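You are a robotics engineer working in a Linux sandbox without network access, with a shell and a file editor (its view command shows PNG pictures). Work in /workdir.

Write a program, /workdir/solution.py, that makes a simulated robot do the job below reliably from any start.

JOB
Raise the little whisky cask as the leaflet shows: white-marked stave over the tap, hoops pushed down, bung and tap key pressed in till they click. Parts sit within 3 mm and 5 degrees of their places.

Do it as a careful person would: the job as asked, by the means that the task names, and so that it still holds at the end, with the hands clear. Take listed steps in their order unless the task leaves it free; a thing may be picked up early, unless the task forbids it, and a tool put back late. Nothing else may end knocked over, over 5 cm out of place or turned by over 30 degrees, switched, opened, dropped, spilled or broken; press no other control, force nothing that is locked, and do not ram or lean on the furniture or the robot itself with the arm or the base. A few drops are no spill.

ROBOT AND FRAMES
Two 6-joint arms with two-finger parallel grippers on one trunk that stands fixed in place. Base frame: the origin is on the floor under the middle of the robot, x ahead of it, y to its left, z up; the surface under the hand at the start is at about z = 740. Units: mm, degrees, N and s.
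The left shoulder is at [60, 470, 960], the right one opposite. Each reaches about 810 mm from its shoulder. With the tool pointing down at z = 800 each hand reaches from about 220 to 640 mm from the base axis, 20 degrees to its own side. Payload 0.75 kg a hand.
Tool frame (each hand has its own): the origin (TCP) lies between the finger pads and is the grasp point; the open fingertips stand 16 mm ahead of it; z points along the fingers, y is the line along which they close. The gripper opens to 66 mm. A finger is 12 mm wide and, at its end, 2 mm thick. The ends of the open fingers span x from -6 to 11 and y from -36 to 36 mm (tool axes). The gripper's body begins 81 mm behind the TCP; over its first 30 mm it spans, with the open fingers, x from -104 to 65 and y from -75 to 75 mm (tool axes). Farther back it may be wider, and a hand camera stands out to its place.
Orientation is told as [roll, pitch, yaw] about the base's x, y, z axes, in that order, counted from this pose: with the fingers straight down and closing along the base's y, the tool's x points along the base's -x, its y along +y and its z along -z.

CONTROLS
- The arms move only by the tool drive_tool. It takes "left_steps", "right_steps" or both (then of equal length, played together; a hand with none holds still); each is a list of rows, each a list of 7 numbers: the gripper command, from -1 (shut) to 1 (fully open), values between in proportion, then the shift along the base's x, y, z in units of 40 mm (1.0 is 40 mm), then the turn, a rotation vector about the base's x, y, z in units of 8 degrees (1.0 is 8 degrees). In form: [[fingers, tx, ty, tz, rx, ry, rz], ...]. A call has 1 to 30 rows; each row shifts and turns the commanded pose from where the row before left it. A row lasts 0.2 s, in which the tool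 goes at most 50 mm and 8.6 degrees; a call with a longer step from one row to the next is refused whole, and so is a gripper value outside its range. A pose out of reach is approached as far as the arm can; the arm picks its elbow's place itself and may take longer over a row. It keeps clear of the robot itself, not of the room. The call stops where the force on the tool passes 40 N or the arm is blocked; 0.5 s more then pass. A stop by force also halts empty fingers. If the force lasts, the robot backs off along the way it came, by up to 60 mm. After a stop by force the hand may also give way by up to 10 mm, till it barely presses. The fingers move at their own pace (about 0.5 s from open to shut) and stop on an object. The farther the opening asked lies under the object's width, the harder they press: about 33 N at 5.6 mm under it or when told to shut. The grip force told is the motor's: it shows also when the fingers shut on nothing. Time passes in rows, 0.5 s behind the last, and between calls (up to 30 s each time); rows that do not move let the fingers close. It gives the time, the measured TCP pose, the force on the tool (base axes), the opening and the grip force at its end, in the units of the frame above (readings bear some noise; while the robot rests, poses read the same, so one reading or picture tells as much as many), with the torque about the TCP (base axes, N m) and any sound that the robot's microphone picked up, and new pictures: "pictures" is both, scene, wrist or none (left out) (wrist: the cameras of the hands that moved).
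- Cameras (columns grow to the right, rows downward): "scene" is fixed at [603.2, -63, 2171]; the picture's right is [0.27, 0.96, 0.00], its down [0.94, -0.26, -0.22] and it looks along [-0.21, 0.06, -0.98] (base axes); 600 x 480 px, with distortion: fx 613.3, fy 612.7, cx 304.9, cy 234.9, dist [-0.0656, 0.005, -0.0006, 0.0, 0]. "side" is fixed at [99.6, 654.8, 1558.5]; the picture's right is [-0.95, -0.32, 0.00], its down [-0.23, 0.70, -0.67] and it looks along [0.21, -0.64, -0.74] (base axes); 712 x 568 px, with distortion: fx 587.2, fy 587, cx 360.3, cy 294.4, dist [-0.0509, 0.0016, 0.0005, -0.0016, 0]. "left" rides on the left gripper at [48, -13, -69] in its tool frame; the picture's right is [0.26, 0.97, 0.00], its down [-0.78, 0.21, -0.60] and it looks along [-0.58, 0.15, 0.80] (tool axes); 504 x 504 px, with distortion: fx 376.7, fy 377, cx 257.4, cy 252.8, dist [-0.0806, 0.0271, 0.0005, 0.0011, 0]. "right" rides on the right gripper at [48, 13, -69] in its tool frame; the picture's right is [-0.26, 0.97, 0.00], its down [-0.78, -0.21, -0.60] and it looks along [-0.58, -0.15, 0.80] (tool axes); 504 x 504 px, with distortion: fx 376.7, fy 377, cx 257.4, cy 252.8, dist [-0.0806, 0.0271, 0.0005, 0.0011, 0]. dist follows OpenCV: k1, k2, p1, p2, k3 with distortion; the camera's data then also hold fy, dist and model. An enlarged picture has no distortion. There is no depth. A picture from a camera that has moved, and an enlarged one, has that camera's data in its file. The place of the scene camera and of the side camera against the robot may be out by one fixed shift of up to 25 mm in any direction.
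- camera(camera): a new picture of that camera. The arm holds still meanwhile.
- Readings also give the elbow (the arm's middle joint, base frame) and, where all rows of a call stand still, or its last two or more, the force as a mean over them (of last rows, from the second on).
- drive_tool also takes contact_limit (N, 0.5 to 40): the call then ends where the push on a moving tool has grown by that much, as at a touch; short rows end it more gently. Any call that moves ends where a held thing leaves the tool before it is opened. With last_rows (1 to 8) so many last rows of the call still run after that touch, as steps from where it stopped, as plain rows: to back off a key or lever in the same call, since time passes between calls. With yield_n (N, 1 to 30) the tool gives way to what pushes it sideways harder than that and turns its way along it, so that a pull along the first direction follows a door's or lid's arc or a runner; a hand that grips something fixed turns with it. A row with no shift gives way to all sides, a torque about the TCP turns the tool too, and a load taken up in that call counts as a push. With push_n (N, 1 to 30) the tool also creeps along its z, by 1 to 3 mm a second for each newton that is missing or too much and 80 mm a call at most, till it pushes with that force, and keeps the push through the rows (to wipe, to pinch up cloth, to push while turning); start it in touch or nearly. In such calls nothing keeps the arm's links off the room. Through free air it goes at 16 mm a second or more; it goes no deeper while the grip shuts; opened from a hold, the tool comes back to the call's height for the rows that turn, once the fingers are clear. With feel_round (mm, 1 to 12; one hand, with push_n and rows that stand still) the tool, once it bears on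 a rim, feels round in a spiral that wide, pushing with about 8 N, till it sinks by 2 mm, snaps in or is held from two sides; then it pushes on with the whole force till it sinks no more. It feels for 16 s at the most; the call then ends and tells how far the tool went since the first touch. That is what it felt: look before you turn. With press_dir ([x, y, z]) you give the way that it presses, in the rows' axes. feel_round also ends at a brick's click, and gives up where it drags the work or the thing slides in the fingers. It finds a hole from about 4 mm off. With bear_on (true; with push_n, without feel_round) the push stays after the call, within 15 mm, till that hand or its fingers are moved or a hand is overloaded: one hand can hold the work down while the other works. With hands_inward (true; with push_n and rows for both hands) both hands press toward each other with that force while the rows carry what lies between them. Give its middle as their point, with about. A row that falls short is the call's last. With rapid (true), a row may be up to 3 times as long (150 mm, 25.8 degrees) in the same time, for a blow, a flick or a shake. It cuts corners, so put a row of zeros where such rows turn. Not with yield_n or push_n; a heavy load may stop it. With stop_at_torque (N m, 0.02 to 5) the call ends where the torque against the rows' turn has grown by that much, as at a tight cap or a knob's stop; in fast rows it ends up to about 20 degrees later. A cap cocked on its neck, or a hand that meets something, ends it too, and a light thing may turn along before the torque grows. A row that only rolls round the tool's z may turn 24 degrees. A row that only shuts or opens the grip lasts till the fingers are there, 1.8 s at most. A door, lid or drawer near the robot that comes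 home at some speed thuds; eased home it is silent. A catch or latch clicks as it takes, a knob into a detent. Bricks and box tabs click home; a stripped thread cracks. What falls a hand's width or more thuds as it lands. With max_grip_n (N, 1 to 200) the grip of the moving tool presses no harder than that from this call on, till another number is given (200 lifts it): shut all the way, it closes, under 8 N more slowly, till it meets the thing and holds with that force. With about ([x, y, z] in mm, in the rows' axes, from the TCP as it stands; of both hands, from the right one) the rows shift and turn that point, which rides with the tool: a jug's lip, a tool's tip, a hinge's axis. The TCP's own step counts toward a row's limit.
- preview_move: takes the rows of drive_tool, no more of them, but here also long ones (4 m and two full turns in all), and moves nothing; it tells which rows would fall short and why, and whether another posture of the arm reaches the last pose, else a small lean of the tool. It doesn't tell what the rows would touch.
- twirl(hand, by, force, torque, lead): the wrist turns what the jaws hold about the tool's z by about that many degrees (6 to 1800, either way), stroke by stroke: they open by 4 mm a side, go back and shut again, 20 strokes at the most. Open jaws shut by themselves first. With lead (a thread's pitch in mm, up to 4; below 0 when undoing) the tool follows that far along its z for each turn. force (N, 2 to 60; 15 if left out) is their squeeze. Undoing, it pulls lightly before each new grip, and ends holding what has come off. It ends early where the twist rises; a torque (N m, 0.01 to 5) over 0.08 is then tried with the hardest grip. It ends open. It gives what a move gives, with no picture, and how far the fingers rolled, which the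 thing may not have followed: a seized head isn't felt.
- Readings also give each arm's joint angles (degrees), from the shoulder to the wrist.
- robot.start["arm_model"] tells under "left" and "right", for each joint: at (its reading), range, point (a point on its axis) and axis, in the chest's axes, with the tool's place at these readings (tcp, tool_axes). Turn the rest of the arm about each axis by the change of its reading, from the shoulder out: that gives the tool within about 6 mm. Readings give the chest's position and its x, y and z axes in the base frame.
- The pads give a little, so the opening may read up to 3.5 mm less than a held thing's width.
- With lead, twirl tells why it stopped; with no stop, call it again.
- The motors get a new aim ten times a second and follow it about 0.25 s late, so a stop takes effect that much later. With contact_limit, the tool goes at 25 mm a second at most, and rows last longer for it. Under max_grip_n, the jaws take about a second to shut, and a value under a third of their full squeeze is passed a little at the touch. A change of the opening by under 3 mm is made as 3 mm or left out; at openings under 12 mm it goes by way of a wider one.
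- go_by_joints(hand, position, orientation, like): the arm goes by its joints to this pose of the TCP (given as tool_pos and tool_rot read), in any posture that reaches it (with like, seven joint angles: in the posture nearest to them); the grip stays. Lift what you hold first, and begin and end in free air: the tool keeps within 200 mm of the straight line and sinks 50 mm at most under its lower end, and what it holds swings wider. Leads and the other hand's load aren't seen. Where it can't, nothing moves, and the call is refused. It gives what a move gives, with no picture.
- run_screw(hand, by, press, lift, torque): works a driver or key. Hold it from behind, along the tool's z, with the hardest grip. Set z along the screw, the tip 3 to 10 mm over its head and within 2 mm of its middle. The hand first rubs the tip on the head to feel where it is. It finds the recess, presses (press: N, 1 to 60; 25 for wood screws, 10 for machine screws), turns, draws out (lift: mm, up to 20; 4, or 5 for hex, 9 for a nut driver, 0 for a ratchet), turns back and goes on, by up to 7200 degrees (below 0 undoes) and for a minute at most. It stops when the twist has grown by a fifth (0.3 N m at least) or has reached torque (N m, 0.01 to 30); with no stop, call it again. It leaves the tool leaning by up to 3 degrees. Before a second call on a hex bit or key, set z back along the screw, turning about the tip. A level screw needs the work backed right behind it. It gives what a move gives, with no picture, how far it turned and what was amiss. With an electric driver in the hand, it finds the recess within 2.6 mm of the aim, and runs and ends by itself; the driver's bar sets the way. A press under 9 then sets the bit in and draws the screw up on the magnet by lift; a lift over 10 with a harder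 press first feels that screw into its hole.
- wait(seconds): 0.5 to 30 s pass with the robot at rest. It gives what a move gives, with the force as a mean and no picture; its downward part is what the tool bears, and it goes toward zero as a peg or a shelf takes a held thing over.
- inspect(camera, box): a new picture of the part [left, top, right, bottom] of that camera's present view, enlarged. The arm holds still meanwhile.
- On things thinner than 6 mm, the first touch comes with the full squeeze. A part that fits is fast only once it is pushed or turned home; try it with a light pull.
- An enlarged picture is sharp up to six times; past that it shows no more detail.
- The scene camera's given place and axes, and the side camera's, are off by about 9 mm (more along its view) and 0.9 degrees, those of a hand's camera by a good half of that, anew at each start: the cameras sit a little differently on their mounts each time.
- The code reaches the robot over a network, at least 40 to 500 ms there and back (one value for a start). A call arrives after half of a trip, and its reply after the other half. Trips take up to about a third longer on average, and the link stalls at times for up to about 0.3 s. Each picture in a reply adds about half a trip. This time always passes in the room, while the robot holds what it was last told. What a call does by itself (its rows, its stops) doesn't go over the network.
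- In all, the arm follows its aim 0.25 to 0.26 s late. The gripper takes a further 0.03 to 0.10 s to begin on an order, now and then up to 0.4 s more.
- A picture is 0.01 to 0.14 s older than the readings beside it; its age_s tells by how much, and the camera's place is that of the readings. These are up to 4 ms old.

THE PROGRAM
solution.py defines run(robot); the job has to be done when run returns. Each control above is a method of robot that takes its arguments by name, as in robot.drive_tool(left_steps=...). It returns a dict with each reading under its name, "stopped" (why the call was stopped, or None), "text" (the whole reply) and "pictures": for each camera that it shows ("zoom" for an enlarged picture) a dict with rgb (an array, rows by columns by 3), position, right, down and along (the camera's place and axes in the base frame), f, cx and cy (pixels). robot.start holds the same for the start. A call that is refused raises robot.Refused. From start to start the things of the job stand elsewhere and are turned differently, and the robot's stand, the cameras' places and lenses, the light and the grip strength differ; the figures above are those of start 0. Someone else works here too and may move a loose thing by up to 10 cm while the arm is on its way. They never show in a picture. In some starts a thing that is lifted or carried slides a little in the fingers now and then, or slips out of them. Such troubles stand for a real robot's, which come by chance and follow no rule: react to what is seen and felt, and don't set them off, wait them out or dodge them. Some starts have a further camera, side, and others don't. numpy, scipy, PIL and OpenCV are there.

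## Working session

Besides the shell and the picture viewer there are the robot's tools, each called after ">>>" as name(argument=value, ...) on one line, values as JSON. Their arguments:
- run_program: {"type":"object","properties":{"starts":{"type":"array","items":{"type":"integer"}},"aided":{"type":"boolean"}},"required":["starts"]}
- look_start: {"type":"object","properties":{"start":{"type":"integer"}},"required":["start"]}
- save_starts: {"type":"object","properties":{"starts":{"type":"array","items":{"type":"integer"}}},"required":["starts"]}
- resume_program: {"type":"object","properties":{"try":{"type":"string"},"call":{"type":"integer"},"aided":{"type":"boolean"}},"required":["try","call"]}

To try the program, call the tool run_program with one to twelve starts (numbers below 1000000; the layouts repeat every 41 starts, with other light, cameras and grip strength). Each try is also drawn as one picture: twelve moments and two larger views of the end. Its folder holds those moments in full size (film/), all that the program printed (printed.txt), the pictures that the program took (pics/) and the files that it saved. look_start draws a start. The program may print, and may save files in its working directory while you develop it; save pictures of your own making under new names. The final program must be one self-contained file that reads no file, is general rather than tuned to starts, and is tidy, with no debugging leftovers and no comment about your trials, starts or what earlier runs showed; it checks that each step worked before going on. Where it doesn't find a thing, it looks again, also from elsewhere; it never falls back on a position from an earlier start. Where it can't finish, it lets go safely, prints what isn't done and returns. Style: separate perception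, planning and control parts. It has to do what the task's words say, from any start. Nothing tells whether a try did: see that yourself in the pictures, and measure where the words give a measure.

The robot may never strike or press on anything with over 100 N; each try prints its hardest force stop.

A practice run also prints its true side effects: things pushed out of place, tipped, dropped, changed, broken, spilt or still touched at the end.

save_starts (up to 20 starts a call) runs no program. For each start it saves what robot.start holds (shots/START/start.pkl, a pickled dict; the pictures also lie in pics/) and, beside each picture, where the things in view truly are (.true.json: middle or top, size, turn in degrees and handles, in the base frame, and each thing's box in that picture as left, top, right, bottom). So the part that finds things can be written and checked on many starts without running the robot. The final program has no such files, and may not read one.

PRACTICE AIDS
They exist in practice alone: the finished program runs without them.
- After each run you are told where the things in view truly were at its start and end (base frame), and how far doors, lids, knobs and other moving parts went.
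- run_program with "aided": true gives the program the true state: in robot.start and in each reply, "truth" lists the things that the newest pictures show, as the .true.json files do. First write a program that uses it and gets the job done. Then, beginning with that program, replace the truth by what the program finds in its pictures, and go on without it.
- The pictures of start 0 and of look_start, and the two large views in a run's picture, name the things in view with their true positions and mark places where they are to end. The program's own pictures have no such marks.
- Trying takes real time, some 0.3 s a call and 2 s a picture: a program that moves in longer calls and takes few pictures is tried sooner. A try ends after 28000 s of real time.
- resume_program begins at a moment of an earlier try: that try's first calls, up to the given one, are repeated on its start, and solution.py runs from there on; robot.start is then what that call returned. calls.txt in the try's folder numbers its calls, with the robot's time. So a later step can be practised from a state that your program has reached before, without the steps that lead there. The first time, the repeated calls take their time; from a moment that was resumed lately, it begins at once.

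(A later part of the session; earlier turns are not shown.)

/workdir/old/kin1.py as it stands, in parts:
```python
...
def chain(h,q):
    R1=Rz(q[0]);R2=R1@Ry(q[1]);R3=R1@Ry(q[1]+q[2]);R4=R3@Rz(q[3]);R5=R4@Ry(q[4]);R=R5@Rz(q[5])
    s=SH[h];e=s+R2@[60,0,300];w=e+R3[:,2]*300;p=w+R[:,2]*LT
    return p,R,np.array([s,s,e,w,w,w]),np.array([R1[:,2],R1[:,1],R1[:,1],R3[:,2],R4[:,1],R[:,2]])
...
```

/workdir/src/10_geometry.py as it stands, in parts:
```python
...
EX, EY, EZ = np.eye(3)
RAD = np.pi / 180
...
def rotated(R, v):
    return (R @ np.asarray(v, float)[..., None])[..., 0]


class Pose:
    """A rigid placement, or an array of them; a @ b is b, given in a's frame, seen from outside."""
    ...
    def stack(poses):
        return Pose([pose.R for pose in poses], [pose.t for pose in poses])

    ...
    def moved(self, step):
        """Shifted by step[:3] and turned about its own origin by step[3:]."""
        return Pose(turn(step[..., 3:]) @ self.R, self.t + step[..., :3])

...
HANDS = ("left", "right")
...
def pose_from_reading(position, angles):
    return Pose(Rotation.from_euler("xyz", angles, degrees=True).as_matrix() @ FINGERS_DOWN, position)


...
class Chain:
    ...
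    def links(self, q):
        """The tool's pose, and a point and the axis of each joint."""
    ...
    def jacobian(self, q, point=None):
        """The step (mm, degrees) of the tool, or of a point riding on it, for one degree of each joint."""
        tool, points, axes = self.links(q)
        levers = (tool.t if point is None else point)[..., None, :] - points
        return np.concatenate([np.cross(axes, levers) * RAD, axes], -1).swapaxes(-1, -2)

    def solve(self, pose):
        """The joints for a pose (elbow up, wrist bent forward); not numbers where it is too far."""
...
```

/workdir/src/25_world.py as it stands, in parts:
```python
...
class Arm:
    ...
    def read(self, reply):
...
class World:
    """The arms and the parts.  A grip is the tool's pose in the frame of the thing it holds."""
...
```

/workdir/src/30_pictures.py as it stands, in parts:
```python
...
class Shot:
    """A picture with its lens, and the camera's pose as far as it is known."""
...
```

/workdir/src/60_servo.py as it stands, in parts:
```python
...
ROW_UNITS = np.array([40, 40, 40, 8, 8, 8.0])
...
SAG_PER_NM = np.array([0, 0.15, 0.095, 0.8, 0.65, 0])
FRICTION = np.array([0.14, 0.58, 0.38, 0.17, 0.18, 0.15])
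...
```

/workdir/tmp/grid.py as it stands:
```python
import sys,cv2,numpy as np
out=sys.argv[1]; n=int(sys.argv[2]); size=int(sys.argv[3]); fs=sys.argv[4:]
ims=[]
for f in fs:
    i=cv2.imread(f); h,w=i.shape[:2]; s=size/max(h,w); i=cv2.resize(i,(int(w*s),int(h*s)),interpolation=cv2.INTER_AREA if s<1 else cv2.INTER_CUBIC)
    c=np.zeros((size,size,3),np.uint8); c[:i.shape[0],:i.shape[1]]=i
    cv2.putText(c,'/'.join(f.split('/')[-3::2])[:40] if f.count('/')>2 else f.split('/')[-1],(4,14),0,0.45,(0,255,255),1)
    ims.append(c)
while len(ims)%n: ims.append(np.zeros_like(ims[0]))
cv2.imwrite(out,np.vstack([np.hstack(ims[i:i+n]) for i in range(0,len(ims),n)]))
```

```bash
cd /workdir; cat >> tmp/dev.py <<'E'
def load(run):
    out=[]
    with open(glob.glob(f'/workdir/runs/{run}')[0]+'/log.pkl','rb') as f:
        try:
            while True: out.append(pickle.load(f))
        except (EOFError,pickle.UnpicklingError): pass
    return out
def shots_of(run):
    res=[]
    for kind,n,d in load(run):
        if kind=='shot':
            sh=Shot(d['pic']); sh.pose=Pose(*d['pose']); sh.free=np.unpackbits(d['free'])[:504*504].reshape(504,504); sh.d=d; sh.n=n; res.append(sh)
    return res
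E
head -c 1500 runs/012_start0/log.txt; echo; grep -c . runs/012_start2/log.txt; grep TEXT runs/012_start2/log.txt | cut -c13-150 | sort | uniq -c | sort -rn | head; grep -v TEXT runs/012_start2/log.txt | sed -n '1,100p' | cut -c1-150
```

```text
   2    3.3   travel left 1 err [-0.2, 0.0, 1.1, -0.1, -0.3, -0.1] q [-52.0, 1.0, 73.0, 0.0, 106.0, -17.0]
   3    3.3 TEXT taken
   4    7.2   travel left 1 err [0.7, 0.3, 0.8, -0.0, 0.2, 0.0] q [-52.0, 2.0, 72.0, -0.0, 106.0, 18.0]
   5    7.2 TEXT taken
   5    7.2 look left True miss 43.8 doubt 2.2
   7   11.2   travel right 1 err [0.3, -0.2, 0.1, -0.1, -0.1, 0.2] q [52.0, 2.0, 73.0, -0.0, 106.0, 17.0]
   8   11.2 TEXT taken
   9   15.0   travel right 1 err [-0.6, -1.7, 0.0, -0.2, 0.1, 0.0] q [52.0, 1.0, 73.0, -0.0, 106.0, -18.0]
  10   15.0 TEXT taken
  10   15.0 look right True miss 43.4 doubt 2.6
  11   18.2   travel right 1 err [-0.2, -1.3, 3.0, 0.1, -0.0, -0.0] q [53.0, 19.0, 59.0, 12.0, 94.0, 7.0]
  12   18.2 TEXT taken
  12   18.2 look right True miss 2.7 doubt 1.4
  13   23.7   travel right 1 err [-0.6, -0.9, 1.5, 0.1, -0.2, -0.0] q [36.0, 32.0, 64.0, 45.0, 74.0, 118.0]
  14   23.7 TEXT taken
  14   23.7 look right True miss 2.1 doubt 1.2
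  15   28.0   travel right 1 err [-0.3, -0.5, 0.2, 0.0, 0.1, -0.0] q [83.0, -7.0, 116.0, -46.0, 31.0, 157.0]
  16   28.0 TEXT taken
  16   28.0 look right True miss 3.1 doubt 1.1
  16   28.0 Traceback (most recent call last):
  File "solution.py", line 1500, in run
    try: _run(TR)
         ~~~~^^^^
  File "solution.py", line 1442, in run
    Cooper(robot).work()
    ~~~~~~~~~~~~~~~~~~^^
  File "solution.py", line 1434, in work
    self.get_bearings()
    ~~~~~~~~~~~~~~~~~^^
  File "solution.py", line 1407, in get_bearings
    h
313
     54 TEXT taken
   2    3.2   travel left 1 err [0.4, 0.6, 1.0, -0.0, -0.0, 0.2] q [-52.0, 1.0, 73.0, 0.0, 106.0, -17.0]
   3    3.2 look left True miss 5.5 doubt 2.6
   5    7.1   travel right 1 err [-0.2, 0.0, 2.2, -0.0, -0.0, -0.3] q [52.0, 2.0, 72.0, -0.0, 106.0, 17.0]
   7   10.8   travel right 1 err [-0.4, -0.6, -0.1, 0.1, 0.1, 0.0] q [52.0, 1.0, 73.0, 0.0, 106.0, -18.0]
   8   10.8 look right True miss 1.7 doubt 2.7
   9   13.8   travel right 1 err [-1.3, -0.0, -0.6, 0.1, 0.1, 0.3] q [53.0, 3.0, 92.0, 3.0, 65.0, -27.0]
  10   13.8 look right True miss 6.2 doubt 1.3
  11   18.1   travel right 1 err [0.1, -1.8, 4.9, 0.4, -0.6, 0.1] q [32.0, 44.0, 41.0, 47.0, 97.0, 33.0]
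  12   18.1 look right True miss 1.4 doubt 1.0
  13   21.7   travel left 1 err [-2.0, 0.8, 1.2, 0.2, -0.2, -0.0] q [0.0, -40.0, 110.0, 0.0, 85.0, 0.0]
  14   25.8   travel right 1 err [-0.2, -0.5, -1.5, -0.1, 0.1, 0.1] q [84.0, 36.0, 48.0, -35.0, 80.0, 138.0]
  15   25.8 look right True miss 1.9 doubt 1.1
  16   29.3   travel left 1 err [0.7, -0.6, 0.4, 0.2, 0.2, 0.2] q [-24.0, -8.0, 117.0, -54.0, 60.0, -8.0]
  17   29.3 look left True miss 7.0 doubt 1.6
  18   36.2   travel right 1 err [-1.7, -0.4, 1.8, -0.2, -0.3, -0.2] q [0.0, -40.0, 110.0, -0.0, 85.0, 0.0]
  19   42.1   travel left 1 err [-1.0, 0.6, 5.6, -0.3, 0.1, 0.2] q [-86.0, 40.0, 47.0, 48.0, 113.0, 18.0]
  20   42.1 look left True miss 0.3 doubt 1.4
  21   47.0   travel left 1 err [1.0, -1.1, -1.5, -0.0, -0.4, -0.2] q [-80.0, 43.0, 34.0, 48.0, 97.0, 148.0]
  22   47.0 look left True miss 0.4 doubt 1.1
  23   48.3   travel left 1 err [0.4, 0.8, -2.7, 0.6, -0.2, -0.1] q [-80.0, 42.0, 35.0, 48.0, 97.0, 148.0]
  24   48.3 look left True miss 0.2 doubt 0.9
  25   49.7   travel left 1 err [-0.3, 0.8, -0.2, 0.3, 0.0, -0.2] q [-80.0, 42.0, 35.0, 48.0, 97.0, 148.0]
  26   49.7 look left True miss 0.4 doubt 0.8
  27   54.0   travel left 1 err [-0.0, 0.3, 0.3, 0.2, 0.1, -0.2] q [-27.0, 35.0, 42.0, -20.0, 102.0, 101.0]
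  28   54.0 look left True miss 0.6 doubt 1.0
  28   54.0 TAKE left stave 0 grip 48
  29   60.2   travel left 1 err [0.6, 0.3, -3.2, 0.1, 0.2, -0.3] q [-47.0, 24.0, 85.0, 8.0, 63.0, -53.0]
  30   60.2 look left True miss 0.4 doubt 0.6
  32   63.1   line left err [0.2, 1.4, 1.6, -0.1, -0.2, -0.3] F [0.6, -0.2, 1.3] w 20.2
  36   66.9   settle err [-0.5, 0.1, -0.3, 0.1, 0.3, 0.0]
  37   68.2   shut 7.8
  38   70.2   line left err [-0.9, -2.2, 1.0, -0.4, -0.0, -0.1] F [0.0, -0.4, -3.7] w 7.8
  39   75.2   travel left 3 err [-0.9, 2.5, 3.0, -0.3, -0.3, -0.2] q [-57.0, 35.0, 53.0, -8.0, 84.0, 30.0]
  40   75.2 look left True miss 0.7 doubt 0.6
  44   79.1   settle err [0.2, 0.8, -0.3, 0.0, -0.0, -0.0]
  45   80.9   line left err [-0.2, -1.8, 6.0, -0.7, -0.4, 0.0] F [-4.1, 6.7, -1.4] w 7.8
  47   82.8   settle err [0.1, 0.5, 0.6, 0.1, 0.1, -0.1]
  48   86.5   line left err [-0.5, -0.3, 1.5, 0.1, -0.2, -0.2] F [2.9, -5.1, 2.2] w 7.8
  49   87.7   line left err [0.1, -0.6, 3.0, -0.2, -0.1, -0.2] F [-4.9, 6.8, -2.6] w 7.8
  51   90.4   line left err [0.0, -1.5, -0.6, -0.3, 0.2, -0.1] F [0.3, -1.6, -1.6] w 19.7
  53   91.7 look left True miss 0.2 doubt 0.5
  53   91.7 TAKE left stave 8 grip 41
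  54   96.7   travel left 2 err [-0.4, 0.2, -1.0, 0.1, -0.0, 0.2] q [-36.0, 3.0, 120.0, 17.0, 42.0, 130.0]
  55   96.7 look left True miss 0.6 doubt 0.5
  57   99.5   line left err [-1.7, 0.6, -1.8, 0.4, 0.1, 0.2] F [0.1, -1.2, 1.8] w 20.2
  58  100.5   settle err [0.5, -0.1, -0.2, -0.2, 0.0, -0.0]
  59  101.8   shut 7.8
  60  103.8   line left err [1.2, -1.1, 2.3, -0.5, 0.0, -0.2] F [0.2, -0.3, -3.3] w 7.8
  61  110.2   travel left 4 err [-2.4, -0.5, 5.5, -0.2, -0.3, 0.1] q [-63.0, 41.0, 47.0, 9.0, 72.0, 142.0]
  62  110.2 look left True miss 0.3 doubt 0.5
  66  114.1   settle err [0.8, -0.3, -0.7, -0.1, -0.2, 0.1]
  67  115.9   line left err [-0.6, -0.1, -1.4, 0.0, -0.0, -0.0] F [4.2, -8.8, 0.0] w 7.8
  67  115.9   settle err [-0.6, -0.1, -1.4, 0.0, -0.0, -0.0]
  68  117.5   line left err [0.3, 0.6, 3.4, -0.3, 0.1, 0.5] F [-0.1, -1.5, 1.0] w 7.8
  69  118.6   line left err [-0.5, 0.1, 1.3, -0.1, -0.1, -0.0] F [4.5, -6.6, 0.4] w 7.8
  71  121.3   line left err [0.7, -0.4, -1.9, -0.1, 0.0, -0.1] F [0.3, -1.7, -2.2] w 19.7
  73  122.8 look left False miss 0.0 doubt 0.5
  73  122.8 TAKE right stave 8 grip 44
  75  130.3   travel left 1 err [-0.0, -1.8, 1.0, -0.3, -0.3, 0.1] q [-0.0, -40.0, 110.0, -0.0, 85.0, -1.0]
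  76  135.5   travel right 2 err [0.3, 1.4, 3.5, 0.2, -0.2, 0.2] q [60.0, 41.0, 45.0, -16.0, 97.0, 85.0]
  77  135.5 look right False miss 0.0 doubt 0.8
  79  139.7   line right err [0.9, -0.8, -1.9, -0.2, -0.2, -0.2] F [4.3, 8.5, 0.5] w 20.0
  83  143.6   settle err [0.4, -0.9, 0.5, 0.1, 0.0, -0.2]
  84  144.9   shut 7.8
  85  146.1   line right err [0.2, -0.9, -1.3, -0.3, 0.1, -0.1] F [3.4, 5.4, 1.1] w 7.8
  86  147.6   line right err [0.5, -1.9, 0.1, -0.2, -0.2, -0.2] F [0.9, 0.5, -1.8] w 7.8
  87  148.8   line right err [-0.1, -1.7, -1.7, -0.1, -0.1, -0.2] F [3.9, 7.8, 0.4] w 7.8
  88  153.4   travel right 3 err [1.4, -0.2, 4.0, 0.5, -0.4, -0.1] q [48.0, 38.0, 51.0, -0.0, 73.0, -16.0]
  89  153.4 look right False miss 0.0 doubt 0.7
  93  157.3   settle err [-0.4, 1.7, 0.2, 0.3, -0.1, 0.4]
  94  159.1   line right err [-0.1, -1.5, -5.1, -0.5, 0.3, -0.1] F [3.2, 3.8, -1.5] w 7.8
  95  160.0   settle err [0.2, 0.0, -1.5, -0.1, 0.1, -0.1]
  96  161.6   line right err [-0.7, 0.8, 4.3, 0.2, -0.2, 0.1] F [1.0, 0.0, 2.4] w 7.8
  97  162.7   line right err [0.1, 0.1, -0.1, 0.1, -0.1, 0.1] F [5.4, 7.1, 1.7] w 7.8
  99  165.4   line right err [1.1, 0.8, -3.0, -0.1, 0.1, -0.1] F [0.8, 0.5, -2.8] w 19.7
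 101  166.8 look right True miss 0.3 doubt 0.6
 101  166.8 TAKE left stave 6 grip 41
 102  173.4   travel left 1 err [-1.1, 0.2, -2.3, 0.4, 0.1, 0.1] q [-41.0, 6.0, 115.0, 18.0, 44.0, 125.0]
 103  173.4 look left True miss 0.4 doubt 0.4
 105  176.5   line left err [-1.6, 0.7, -2.2, 0.2, 0.2, -0.2] F [0.6, -1.5, 1.7] w 20.5
 109  180.3   settle err [0.9, -1.2, 0.6, -0.2, 0.0, -0.1]
 110  181.6   shut 7.8
 111  183.6   line left err [2.0, -2.8, 1.6, -0.2, 0.0, -0.3] F [0.4, -0.6, -3.4] w 7.8
 112  189.3   travel right 2 err [-1.1, 0.6, 1.0, 0.1, -0.3, 0.1] q [0.0, -40.0, 110.0, 0.0, 85.0, 0.0]
 114  198.9   travel left 6 err [2.5, -0.1, 4.1, -0.2, -0.0, -0.2] q [-63.0, 42.0, 46.0, 8.0, 72.0, 143.0]
 115  198.9 look left False miss 0.0 doubt 0.4
 119  202.9   settle err [-0.4, -0.6, 0.2, -0.2, 0.3, -0.0]
 120  204.7   line left err [-0.4, -0.6, -0.9, 0.1, -0.0, -0.1] F [4.0, -7.0, -0.3] w 7.8
 120  204.7   settle err [-0.4, -0.6, -0.9, 0.1, -0.0, -0.1]
 121  207.4   line left err [0.6, -0.1, 3.8, -0.1, 0.1, 0.2] F [-0.6, 0.9, 2.5] w 7.8
 122  208.6   line left err [0.4, -1.3, 1.9, -0.0, -0.2, 0.1] F [3.9, -7.3, 2.5] w 7.8
 124  211.3   line left err [0.7, -1.2, -3.1, -0.1, -0.0, 0.2] F [1.1, -1.8, -1.5] w 19.7
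 126  212.6 look left False miss 0.0 doubt 0.4
 126  212.6 TAKE right stave 6 grip 48
 128  220.1   travel left 1 err [-0.7, -1.4, -1.3, -0.2, -0.2, -0.1] q [-0.0, -40.0, 110.0, -0.0, 85.0, -0.0]
 130  228.1   travel right 4 err [1.3, -0.5, 0.5, 0.1, -0.4, 0.1] q [58.0, 41.0, 45.0, -11.0, 97.0, 83.0]
 131  228.1 look right False miss 0.0 doubt 0.7
 133  231.1   line right err [0.2, -1.7, -3.3, -0.2, 0.0, -0.1] F [4.1, 7.7, 0.9] w 20.0
 137  234.9   settle err [-0.2, -0.8, -3.3, 0.1, 0.2, -0.0]
 138  236.5   shut 7.8
```

```bash
cd /workdir; python3 tmp/grid.py tmp/a.png 6 250 $(ls runs/012_start0/pics/*left.png | tail -n +2 | head -6) $(ls runs/012_start32/pics/*left.png | tail -n +2| head -6); ls runs/012_start0/pics/*.png runs/012_start4/pics/*.png | xargs -n1 basename | tr '\n' ' '
```

```text
000_left.png 000_right.png 000_scene.png 000_side.png 003_left.png 006_left.png 009_right.png 012_right.png 014_right.png 017_right.png 019_right.png 000_left.png 000_right.png 000_scene.png 000_side.png 003_left.png 007_right.png 010_right.png 012_right.png 016_right.png 019_right.png 
```

View /workdir/tmp/a.png

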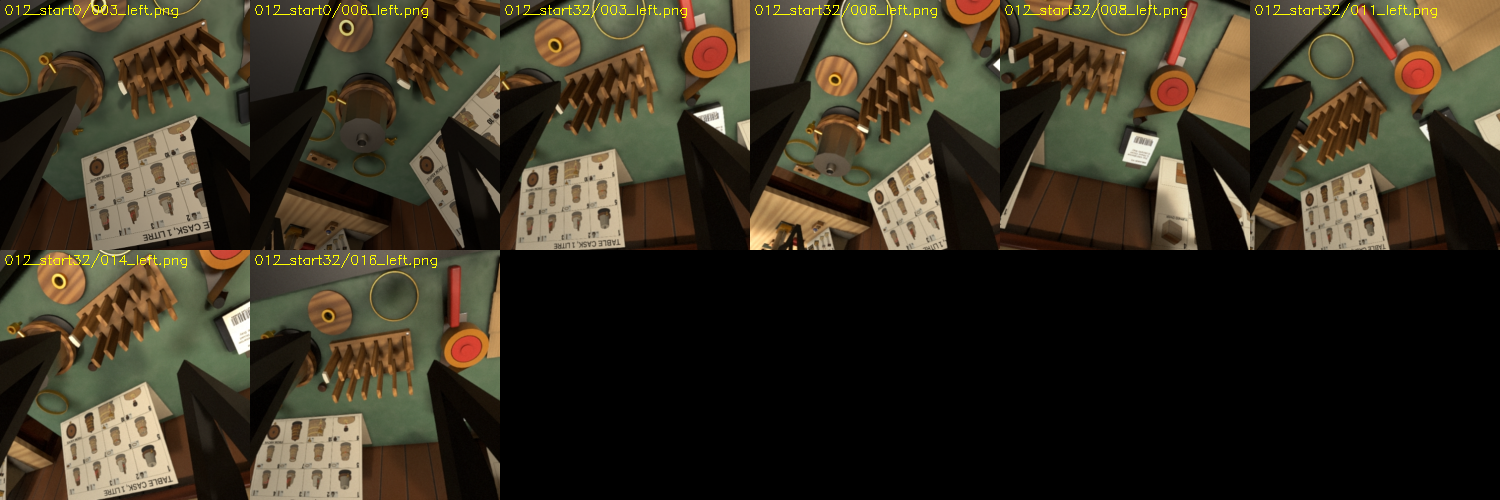

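```bash
cd /workdir; cat > tmp/s1.py <<'E'
exec(open('/workdir/tmp/dev.py').read())
def series(run):
    L=load(run); w=World(L[0][2]); cmd={}; D={h:[] for h in HANDS}
    for kind,n,d in L:
        if kind!='call' or 'left_tool_pos' not in d['reply']: continue
        r=d['reply']; k=d['args']
        for a in w.arms:
            h=a.hand; q0=a.q; a.read(r); path=[]
            if d['name']=='go_by_joints' and k['hand']==h: cmd[h]=pose_from_reading(k['position'],k['orientation']); continue
            if h+'_steps' not in k or h not in cmd: continue
            path=[a.chain.solve(cmd[h])]
            for row in k[h+'_steps']: cmd[h]=cmd[h].moved(np.array(row[1:])*ROW_UNITS); path.append(a.chain.solve(cmd[h]))
            J=a.chain.jacobian(a.q); F=np.array(r.get(h+'_mean force',r[h+'_ft_force'])); F=np.array(r[h+'_ft_force'])
            tau=J[:3].T@F/RAD/1000+J[3:].T@np.array(r[h+'_moment'])
            D[h].append(dict(n=n,q=a.q,q0=q0,cmd=path[-1],path=np.array(path),tau=tau,t=r['time_s'],chain=a.chain))
    return D
def grav(ch,q):
    tool,points,axes=ch.links(q); out=[]
    for centre,joints in ((points[...,2,:],2),(points[...,3,:],3),(tool((0,0,-116)),6),(tool((100,0,-116)),6)):
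        out.append(9.81*(np.cross(centre[...,None,:]-points,-EZ)*axes).sum(-1)/1000*(np.arange(6)<joints))
    out[3]=out[3]-out[2]
    return np.stack(out,-1)
if __name__=='__main__':
  for run in ('012_start2','012_start10','012_start8'):
    D=series(run)['left']; q=np.array([d['q'] for d in D]); lead=np.array([d['cmd']-d['q'] for d in D]); tau=np.array([d['tau'] for d in D]); G=grav(D[0]['chain'],q)
    print(run,len(q))
    for j in range(6):
        A=np.c_[tau[:,j],G[:,j],np.ones(len(q))]; c=np.linalg.lstsq(A,lead[:,j],rcond=1e-6)[0]
        print(' J',j+1,c.round(3),'res',(lead[:,j]-A@c).std().round(3),'lead sd',lead[:,j].std().round(2),'tau',np.percentile(tau[:,j],[2,25,50,75,98]))
E
timeout 200 python3 tmp/s1.py
```

```text
012_start2 272
 J 1 [-0.23  0.    0.    0.    0.    0.  ] res 0.226 lead sd 0.24 tau [-0.98 -0.28 -0.06  0.15  0.81]
 J 2 [-0.18  0.64  0.59 -1.52 -0.04  2.1 ] res 0.71 lead sd 0.82 tau [-1.39 -0.42  0.14  0.75  1.61]
 J 3 [-0.21 -0.   -0.27  0.47 -0.04 -0.77] res 0.512 lead sd 0.58 tau [-2.36 -0.9  -0.27  0.83  2.12]
 J 4 [-0.08  0.   -0.   -0.93  0.22 -0.01] res 0.246 lead sd 0.28 tau [-0.24 -0.09 -0.01  0.07  0.23]
 J 5 [ 0.06  0.   -0.   -0.52  0.01 -0.2 ] res 0.371 lead sd 0.39 tau [-1.94 -0.66 -0.17  0.41  1.63]
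 J 6 [-1.17  0.    0.    0.    0.36  0.07] res 0.299 lead sd 0.3 tau [-0.06 -0.02  0.    0.02  0.05]
012_start10 258
 J 1 [-0.16  0.    0.    0.    0.   -0.05] res 0.174 lead sd 0.18 tau [-0.73 -0.21  0.03  0.23  0.77]
 J 2 [-0.15 -0.67  1.24 -0.83  0.36 -1.45] res 0.771 lead sd 0.83 tau [-1.87 -0.34  0.18  0.87  1.62]
 J 3 [-0.23  0.   -1.37  0.18 -0.41  2.48] res 0.438 lead sd 0.66 tau [-2.74 -1.    0.13  1.01  2.13]
 J 4 [-0.25  0.    0.   -0.73  0.13  0.02] res 0.192 lead sd 0.22 tau [-0.26 -0.07 -0.    0.07  0.26]
 J 5 [ 0.05  0.    0.   -0.74  0.36  0.21] res 0.348 lead sd 0.45 tau [-1.91 -0.73 -0.09  0.74  1.76]
 J 6 [-0.57 -0.   -0.    0.    0.61 -0.17] res 0.268 lead sd 0.27 tau [-0.05 -0.02 -0.    0.01  0.05]
012_start8 230
 J 1 [-0.24  0.    0.    0.    0.   -0.14] res 0.249 lead sd 0.26 tau [-0.51 -0.14  0.01  0.14  0.44]
 J 2 [-0.42 -0.3   3.28 -3.58  0.12  0.83] res 0.563 lead sd 0.73 tau [-1.87 -0.49 -0.01  0.52  1.24]
 J 3 [-0.32 -0.   -0.38  0.15 -0.    0.27] res 0.341 lead sd 0.51 tau [-2.19 -1.08 -0.37  0.68  1.74]
 J 4 [-0.39 -0.   -0.   -1.25 -0.01 -0.05] res 0.327 lead sd 0.34 tau [-0.26 -0.06  0.01  0.07  0.24]
 J 5 [ 0.14  0.   -0.   -0.3  -0.05 -0.13] res 0.333 lead sd 0.35 tau [-1.45 -0.48 -0.09  0.2   1.1 ]
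 J 6 [-1.29  0.    0.    0.    0.19 -0.07] res 0.34 lead sd 0.34 tau [-0.04 -0.01  0.    0.02  0.05]
```

```bash
cd /workdir; cat > tmp/s2.py <<'E'
exec(open('/workdir/tmp/s1.py').read().split("if __name__")[0])
from scipy.optimize import least_squares
for run,h in (('012_start2','left'),('012_start10','left'),('012_start8','left'),('012_start2','right'),('012_start10','right')):
    D=series(run)[h]; q=np.array([d['q'] for d in D]); q0=np.array([d['q0'] for d in D]); cmd=np.array([d['cmd'] for d in D]); G=grav(D[0]['chain'],q); T=G@np.array([.8,.65,.8,-.04])
    print(run,h,len(q))
    for j in range(6):
        def pred(p,full):
            f=p[2]+full*p[3]*np.abs(T[:,j]); eq=cmd[:,j]+p[0]*T[:,j]+p[1]
            return np.clip(q0[:,j],eq-f,eq+f)
        out=[]
        for full in (0,1):
            r=least_squares(lambda p:pred(p,full)-q[:,j],[SAG_PER_NM[j],0,FRICTION[j],0],loss='soft_l1',f_scale=.1); out.append(f'{r.x.round(3)} rms {r.fun.std():.3f}')
        print('  J',j+1,*out,'T',np.percentile(T[:,j],[2,50,98]))
D=series('012_start2')['left']
for d in D[8:45]: print(d['n'],'dcmd',(d['path'][-1]-d['path'][0])[[0,1,2,4]],'dq',(d['q']-d['q0'])[[0,1,2,4]],'lead',(d['cmd']-d['q'])[[0,1,2,4]])
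E
timeout 200 python3 tmp/s2.py
```

```text
012_start2 left 272
  J 1 [ 0.   -0.01  0.23  0.  ] rms 0.143 [ 0.   -0.01  0.23  0.  ] rms 0.143 T [0. 0. 0.]
  J 2 [ 0.2  -0.4   0.81  0.  ] rms 0.337 [0.15 0.03 0.22 0.07] rms 0.330 T [ 2.57  9.43 10.15]
  J 3 [-0.26  1.23  0.43  0.  ] rms 0.425 [-0.24  1.14  0.32  0.03] rms 0.425 T [3.42 4.28 4.49]
  J 4 [0.63 0.02 0.23 0.  ] rms 0.199 [ 0.69  0.02  0.24 -0.14] rms 0.199 T [-0.35 -0.05  0.15]
  J 5 [0.57 0.2  0.21 0.  ] rms 0.320 [ 0.57  0.2   0.24 -0.22] rms 0.319 T [-0.22  0.12  0.31]
  J 6 [11.29 -0.05  0.2   0.  ] rms 0.242 [ 8.58 -0.05  0.23 -9.04] rms 0.240 T [-0.    0.    0.01]
012_start10 left 258
  J 1 [0.   0.04 0.19 0.  ] rms 0.109 [0.   0.04 0.19 0.  ] rms 0.109 T [0. 0. 0.]
  J 2 [ 0.17 -0.62  0.92  0.  ] rms 0.316 [0.1  0.1  0.07 0.09] rms 0.307 T [ 5.76  9.48 10.15]
  J 3 [ 0.45 -1.15  0.56  0.  ] rms 0.468 [ 0.58 -1.67 -0.17  0.17] rms 0.470 T [3.77 4.25 4.49]
  J 4 [ 0.66 -0.02  0.15  0.  ] rms 0.163 [ 0.48 -0.02  0.12  0.52] rms 0.160 T [-0.18  0.01  0.23]
  J 5 [ 0.94 -0.15  0.3   0.  ] rms 0.349 [ 0.9  -0.15  0.39 -0.6 ] rms 0.348 T [-0.23  0.13  0.31]
  J 6 [17.73  0.15  0.18  0.  ] rms 0.209 [16.24  0.15  0.2  -4.22] rms 0.209 T [-0.01 -0.    0.01]
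012_start8 left 230
  J 1 [0.   0.17 0.29 0.  ] rms 0.151 [0.   0.17 0.29 0.  ] rms 0.151 T [0. 0. 0.]
  J 2 [ 0.16 -0.18  0.75  0.  ] rms 0.281 [ 0.16 -0.14  0.26  0.07] rms 0.271 T [5.62 7.16 8.72]
  J 3 [-0.09  0.7   0.52  0.  ] rms 0.238 [-0.08  0.67  0.44  0.02] rms 0.238 T [3.6  4.06 4.28]
  J 4 [ 0.59 -0.02  0.38  0.  ] rms 0.211 [ 0.78 -0.03  0.4  -0.42] rms 0.210 T [-0.05  0.    0.07]
  J 5 [0.31 0.1  0.29 0.  ] rms 0.248 [ 0.35  0.09  0.33 -0.79] rms 0.247 T [-0.18  0.05  0.19]
  J 6 [1.48 0.11 0.3  0.  ] rms 0.257 [ 2.38  0.11  0.3  -1.79] rms 0.257 T [-0. -0.  0.]
012_start2 right 56
  J 1 [ 0.   -0.02  0.14  0.  ] rms 0.079 [ 0.   -0.02  0.14  0.  ] rms 0.079 T [0. 0. 0.]
  J 2 [ 0.19 -0.66  0.82  0.  ] rms 0.262 [ 0.13 -0.09  0.23  0.06] rms 0.228 T [1.03 9.5  9.66]
  J 3 [-0.18  1.48  0.38  0.  ] rms 0.436 [-0.46  2.69  2.48 -0.49] rms 0.438 T [4.15 4.32 4.49]
  J 4 [ 0.61 -0.04  0.16  0.  ] rms 0.130 [ 0.48 -0.01  0.11  0.46] rms 0.128 T [-0.05  0.1   0.22]
  J 5 [ 0.85 -0.17  0.15  0.  ] rms 0.287 [ 0.84 -0.17  0.23 -0.58] rms 0.285 T [-0.04  0.13  0.32]
  J 6 [-0.75 -0.03  0.2   0.  ] rms 0.168 [10.46 -0.    0.16 14.95] rms 0.167 T [-0.   -0.    0.02]
012_start10 right 52
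  J 1 [ 0.   -0.04  0.1   0.  ] rms 0.127 [ 0.   -0.04  0.1   0.  ] rms 0.127 T [0. 0. 0.]
  J 2 [ 0.2  -0.66  1.03  0.  ] rms 0.308 [0.13 0.03 0.32 0.07] rms 0.268 T [ 1.05 10.52 10.9 ]
  J 3 [-0.69  3.73  0.67  0.  ] rms 0.371 [-1.64  8.04  5.58 -1.07] rms 0.360 T [4.32 4.57 4.78]
  J 4 [ 0.72 -0.08  0.08  0.  ] rms 0.275 [ 0.67 -0.06  0.03  0.13] rms 0.275 T [-0.15  0.23  0.51]
  J 5 [ 1.77 -0.38  0.19  0.  ] rms 0.197 [ 1.95 -0.44  0.28 -0.26] rms 0.201 T [0.11 0.3  0.5 ]
  J 6 [-6.05  0.11  0.08  0.  ] rms 0.324 [84.63  0.02 -0.06 94.25] rms 0.310 T [-0.    0.    0.02]
29 dcmd [-21.14 -10.94  43.11 -38.66] dq [-20.73 -11.03  43.73 -39.17] lead [-0.27 -2.11  0.06  0.01]
31 dcmd [0. 0. 0. 0.] dq [-0.1  -0.09  0.1  -0.01] lead [-0.17 -2.01 -0.04  0.02]
32 dcmd [ 0.61  3.72  1.84 -4.38] dq [ 0.43  1.93  2.09 -4.41] lead [ 0.01 -0.22 -0.28  0.04]
33 dcmd [-0.32  0.34 -0.99  0.31] dq [-0.12  0.68 -0.91  0.39] lead [-0.19 -0.56 -0.37 -0.04]
34 dcmd [ 0.   -1.16  1.05 -0.23] dq [-0.01 -0.    0.77 -0.23] lead [-0.17 -1.72 -0.08 -0.04]
35 dcmd [ 0.01 -0.2  -0.88  0.07] dq [ 0.01 -0.1  -0.02 -0.05] lead [-0.18 -1.83 -0.94  0.09]
36 dcmd [ 0.   -0.13 -0.21  0.23] dq [ 0.   -0.05 -0.42  0.45] lead [-0.18 -1.9  -0.72 -0.14]
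37 dcmd [0. 0. 0. 0.] dq [-0.01  0.02 -0.05  0.04] lead [-0.17 -1.93 -0.67 -0.18]
38 dcmd [ 0.03 -3.48 -5.03  8.31] dq [-0.09 -3.56 -4.89  7.9 ] lead [-0.05 -1.85 -0.82  0.24]
39 dcmd [-10.14  13.91 -30.03  17.15] dq [ -9.99  11.84 -28.85  16.9 ] lead [-0.19  0.22 -2.    0.48]
41 dcmd [-0.03  0.8  -0.8   0.43] dq [ 0.01  1.6  -2.29  1.21] lead [-0.23 -0.58 -0.52 -0.3 ]
42 dcmd [-0.04 -1.46  1.52 -0.65] dq [-0.   -0.01  1.31 -0.76] lead [-0.26 -2.03 -0.31 -0.19]
43 dcmd [-0.03 -0.44 -0.96  0.07] dq [ 0.01 -0.05 -1.26  0.56] lead [-0.31 -2.42 -0.   -0.68]
44 dcmd [-0.04 -0.4   1.49 -0.38] dq [-0.01 -0.66  1.3  -0.64] lead [-0.35 -2.15  0.19 -0.42]
45 dcmd [ 1.53  3.46 -4.87  2.1 ] dq [ 1.04  2.   -4.65  1.98] lead [ 0.15 -0.69 -0.03 -0.3 ]
46 dcmd [ 0.07  0.25  1.13 -0.02] dq [0.15 0.24 0.81 0.14] lead [ 0.07 -0.68  0.3  -0.46]
47 dcmd [-0.04  0.06 -0.95 -0.24] dq [-0.01  0.11 -0.48  0.11] lead [ 0.04 -0.74 -0.17 -0.81]
48 dcmd [-0.58 -1.73  9.38 -8.09] dq [-0.51 -0.53  8.7  -8.29] lead [-0.04 -1.93  0.52 -0.61]
49 dcmd [ 1.33  3.01 -4.06  2.79] dq [ 1.19  1.74 -3.21  2.57] lead [ 0.1  -0.66 -0.34 -0.39]
50 dcmd [0. 0. 0. 0.] dq [-0.    0.    0.01 -0.06] lead [ 0.11 -0.66 -0.35 -0.33]
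51 dcmd [ 0.42 -2.04 -4.94  5.41] dq [ 0.44 -0.36 -4.92  5.22] lead [ 0.08 -2.33 -0.36 -0.14]
52 dcmd [0. 0. 0. 0.] dq [-0.01  0.03 -0.67  0.52] lead [ 0.09 -2.36  0.31 -0.66]
54 dcmd [ 19.31 -35.72  71.35 -43.99] dq [ 19.17 -36.58  71.64 -44.46] lead [ 0.24 -1.51  0.02 -0.19]
56 dcmd [0. 0. 0. 0.] dq [ 0.   -0.07 -0.04  0.02] lead [ 0.23 -1.43  0.06 -0.21]
57 dcmd [ 0.74  5.56  1.13 -5.37] dq [ 0.55  4.42  1.29 -5.19] lead [ 0.42 -0.3  -0.09 -0.39]
58 dcmd [ 0.23 -1.11 -0.89 -0.13] dq [ 0.41 -0.05 -0.27 -0.32] lead [ 0.24 -1.36 -0.72 -0.19]
59 dcmd [0. 0. 0. 0.] dq [ 0.04 -0.   -0.   -0.1 ] lead [ 0.2  -1.36 -0.71 -0.09]
60 dcmd [-0.03 -5.5  -4.8   9.75] dq [ 0.13 -5.47 -5.02  9.89] lead [ 0.04 -1.38 -0.49 -0.23]
61 dcmd [-28.45  41.05 -68.48  25.32] dq [-28.88  40.03 -68.29  25.7 ] lead [ 0.47 -0.36 -0.68 -0.61]
63 dcmd [ 0.26  0.35  0.84 -0.3 ] dq [ 0.49  0.95 -0.23 -0.03] lead [ 0.25 -0.96  0.38 -0.88]
64 dcmd [-0.4  -1.48  0.33 -0.27] dq [-0.07  0.04 -0.   -0.3 ] lead [-0.08 -2.48  0.71 -0.85]
65 dcmd [-0.07 -0.44  0.33 -0.04] dq [-0.23 -0.02  0.09  0.02] lead [ 0.08 -2.9   0.95 -0.91]
66 dcmd [ 0.38 -0.43  0.25 -0.05] dq [ 0.15 -0.46  0.36 -0.28] lead [ 0.31 -2.86  0.84 -0.68]
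67 dcmd [ 1.12 -1.87  3.57 -1.62] dq [ 1.08 -2.26  4.19 -1.97] lead [ 0.35 -2.48  0.23 -0.33]
68 dcmd [-0.21  2.16  2.97 -3.59] dq [-0.02  0.35  2.79 -3.24] lead [ 0.15 -0.67  0.4  -0.68]
69 dcmd [ 1.   -2.76  2.8  -2.48] dq [ 0.89 -1.46  3.14 -2.81] lead [ 0.26 -1.96  0.06 -0.36]
70 dcmd [0. 0. 0. 0.] dq [ 0.04 -0.02  0.03 -0.01] lead [ 0.22 -1.94  0.02 -0.34]
```

```bash
cd /workdir; cat > tmp/s3.py <<'E'
exec(open('/workdir/tmp/s1.py').read().split("if __name__")[0])
from scipy.optimize import least_squares
W=np.array([1,1,1,5,5,5.])
for run,h in (('012_start2','left'),('012_start10','left'),('012_start8','left'),('012_start2','right'),('012_start10','right')):
    D=series(run)[h]; q=np.array([d['q'] for d in D]); q0=np.array([d['q0'] for d in D]); cmd=np.array([d['cmd'] for d in D]); G=grav(D[0]['chain'],q); T=G@np.array([.8,.65,.8,-.04]); J=D[0]['chain'].jacobian(q)
    def res(p):
        f=p[:6]+p[6]*np.abs(T*SAG_PER_NM); eq=cmd+np.r_[0,p[7:11],0]*T+p[11:17]
        return rotated(J,np.clip(q0,eq-f,eq+f)-q)
    r=least_squares(lambda p:np.r_[(res(p)*W).ravel(),p[11:17]*10],np.r_[FRICTION*.5,.4,SAG_PER_NM[1:5],np.zeros(6)],loss='soft_l1')
    e=res(r.x); still=np.array([np.abs(d['path'][-1]-d['path'][0]).max()<1e-3 for d in D]); small=~still&(np.abs(q-q0).max(1)<2)
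    print(run,h,r.x[:7],r.x[7:11],r.x[11:]); print('   still',e[still].std(0),'small',e[small].std(0),'big',e[~still&~small].std(0))
E
timeout 200 python3 tmp/s3.py
```

```text
012_start2 left [0.19 0.23 0.24 0.14 0.14 0.15 0.42] [ 0.13 -0.11  0.57  0.56] [ 0.01  0.18  0.63 -0.01  0.14 -0.04]
   still [0.6  0.73 1.11 0.16 0.17 0.14] small [1.32 0.96 2.01 0.21 0.15 0.17] big [1.35 1.01 3.4  0.29 0.28 0.23]
012_start10 left [0.18 0.26 0.26 0.1  0.18 0.16 0.42] [0.13 0.17 0.71 0.36] [ 0.03 -0.15 -0.01 -0.02 -0.06  0.14]
   still [0.72 0.51 1.61 0.11 0.19 0.13] small [0.73 0.71 1.72 0.17 0.19 0.12] big [1.05 0.98 3.42 0.22 0.36 0.17]
012_start8 left [0.22 0.24 0.28 0.23 0.2  0.19 0.43] [0.14 0.11 0.37 0.64] [ 0.1  -0.05 -0.11  0.1   0.09  0.02]
   still [0.53 0.57 0.7  0.17 0.12 0.13] small [0.8  0.82 1.06 0.19 0.2  0.15] big [1.05 1.05 2.5  0.25 0.32 0.17]
012_start2 right [0.12 0.15 0.13 0.11 0.07 0.19 0.49] [0.13 0.15 0.6  0.23] [-0.01 -0.07  0.   -0.04 -0.09 -0.02]
   still [0.44 0.46 1.75 0.21 0.08 0.14] small [0.61 0.63 1.33 0.15 0.13 0.15] big [0.9  0.86 1.34 0.16 0.16 0.15]
012_start10 right [ 0.08  0.26  0.22 -0.08  0.04  0.07  0.47] [0.14 0.1  0.66 0.49] [-0.03  0.04  0.    0.04 -0.   -0.06]
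   still [0.56 0.3  0.99 0.07 0.14 0.1 ] small [0.53 0.47 1.6  0.19 0.16 0.15] big [0.71 0.85 4.17 0.26 0.3  0.13]
```

```bash
cd /workdir; cat > tmp/s3.py <<'E'
exec(open('/workdir/tmp/s1.py').read().split("if __name__")[0])
S=np.array([0,.135,.11,.6,.55,0]); F0=np.array([.18,.23,.24,.14,.15,.16])
for run,h in (('012_start2','left'),('012_start10','left'),('012_start8','left'),('012_start2','right'),('012_start10','right')):
    D=series(run)[h]; ch=D[0]['chain']; E=[]; kind=[]; Q=[]; WAY=[]
    for d in D:
        q=d['q0']; sag=S*(grav(ch,d['path'])@np.array([.8,.65,.8,-.04]))
        for c,s in zip(d['path'],sag): f=F0+.44*np.abs(s); q=np.clip(q,c+s-f,c+s+f)
        E.append(ch.jacobian(q)@(d['q']-q)); Q.append(d['q']-q); WAY.append((c+s-q)/f); kind.append(0 if np.abs(d['path'][-1]-d['path'][0]).max()<1e-3 else 1 if np.abs(d['q']-d['q0']).max()<2 else 2 if np.abs(d['q']-d['q0']).max()<15 else 3)
    E=np.array(E); kind=np.array(kind); Q=np.array(Q); WAY=np.array(WAY)
    print(run,h,*[E[kind==k].std(0) for k in range(4)]); print('    overshoot',*[(Q*WAY)[kind==k].mean(0) for k in (2,3)],'autocorr',[np.corrcoef(E[1:,i],E[:-1,i])[0,1].round(2) for i in range(6)])
E
timeout 200 python3 tmp/s3.py | sed 's/np.float64//g'
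```

```text
012_start2 left [0.6  0.73 1.47 0.18 0.17 0.14] [1.42 1.06 2.23 0.24 0.15 0.16] [1.12 0.88 1.69 0.23 0.19 0.18] [1.15 1.26 1.78 0.26 0.21 0.2 ]
    overshoot [-0.02 -0.07  0.09  0.02  0.    0.02] [ 0.02  0.06  0.13 -0.01  0.04 -0.02] autocorr [(0.56), (0.4), (0.38), (0.48), (0.15), (0.31)]
012_start10 left [0.64 0.54 1.83 0.13 0.2  0.13] [0.74 0.74 1.76 0.18 0.22 0.12] [0.78 0.75 1.89 0.16 0.25 0.16] [0.95 0.97 1.15 0.18 0.25 0.17]
    overshoot [ 0.01 -0.03  0.01  0.   -0.04 -0.03] [ 0.05 -0.11 -0.03  0.07 -0.04 -0.1 ] autocorr [(0.34), (0.39), (0.27), (0.22), (0.35), (0.19)]
012_start8 left [0.59 0.69 0.84 0.19 0.16 0.13] [0.73 1.02 1.06 0.23 0.22 0.15] [0.85 1.05 1.05 0.23 0.2  0.12] [0.96 1.12 1.04 0.2  0.2  0.19]
    overshoot [ 0.   -0.1  -0.06 -0.05 -0.15 -0.01] [ 0.02 -0.03 -0.02 -0.04 -0.05 -0.01] autocorr [(0.34), (0.51), (0.33), (0.65), (0.57), (0.26)]
012_start2 right [0.36 0.47 1.61 0.21 0.09 0.15] [0.64 0.79 1.92 0.24 0.18 0.15] [0.65 0.94 1.17 0.15 0.15 0.16] [1.33 0.95 1.11 0.25 0.19 0.21]
    overshoot [ 0.03  0.08  0.15  0.02  0.07 -0.  ] [ 0.09 -0.06 -0.    0.02  0.09 -0.09] autocorr [(-0.03), (0.14), (0.1), (0.18), (-0.01), (0.04)]
012_start10 right [0.56 0.37 1.62 0.11 0.19 0.09] [0.49 0.57 1.83 0.2  0.23 0.15] [1.   0.89 2.62 0.23 0.21 0.14] [1.25 1.4  2.31 0.25 0.2  0.14]
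    overshoot [ 0.08 -0.16 -0.05  0.11  0.16  0.12] [ 0.18 -0.08 -0.07  0.11  0.05  0.24] autocorr [(-0.02), (-0.26), (0.45), (0.2), (0.09), (0.21)]
```

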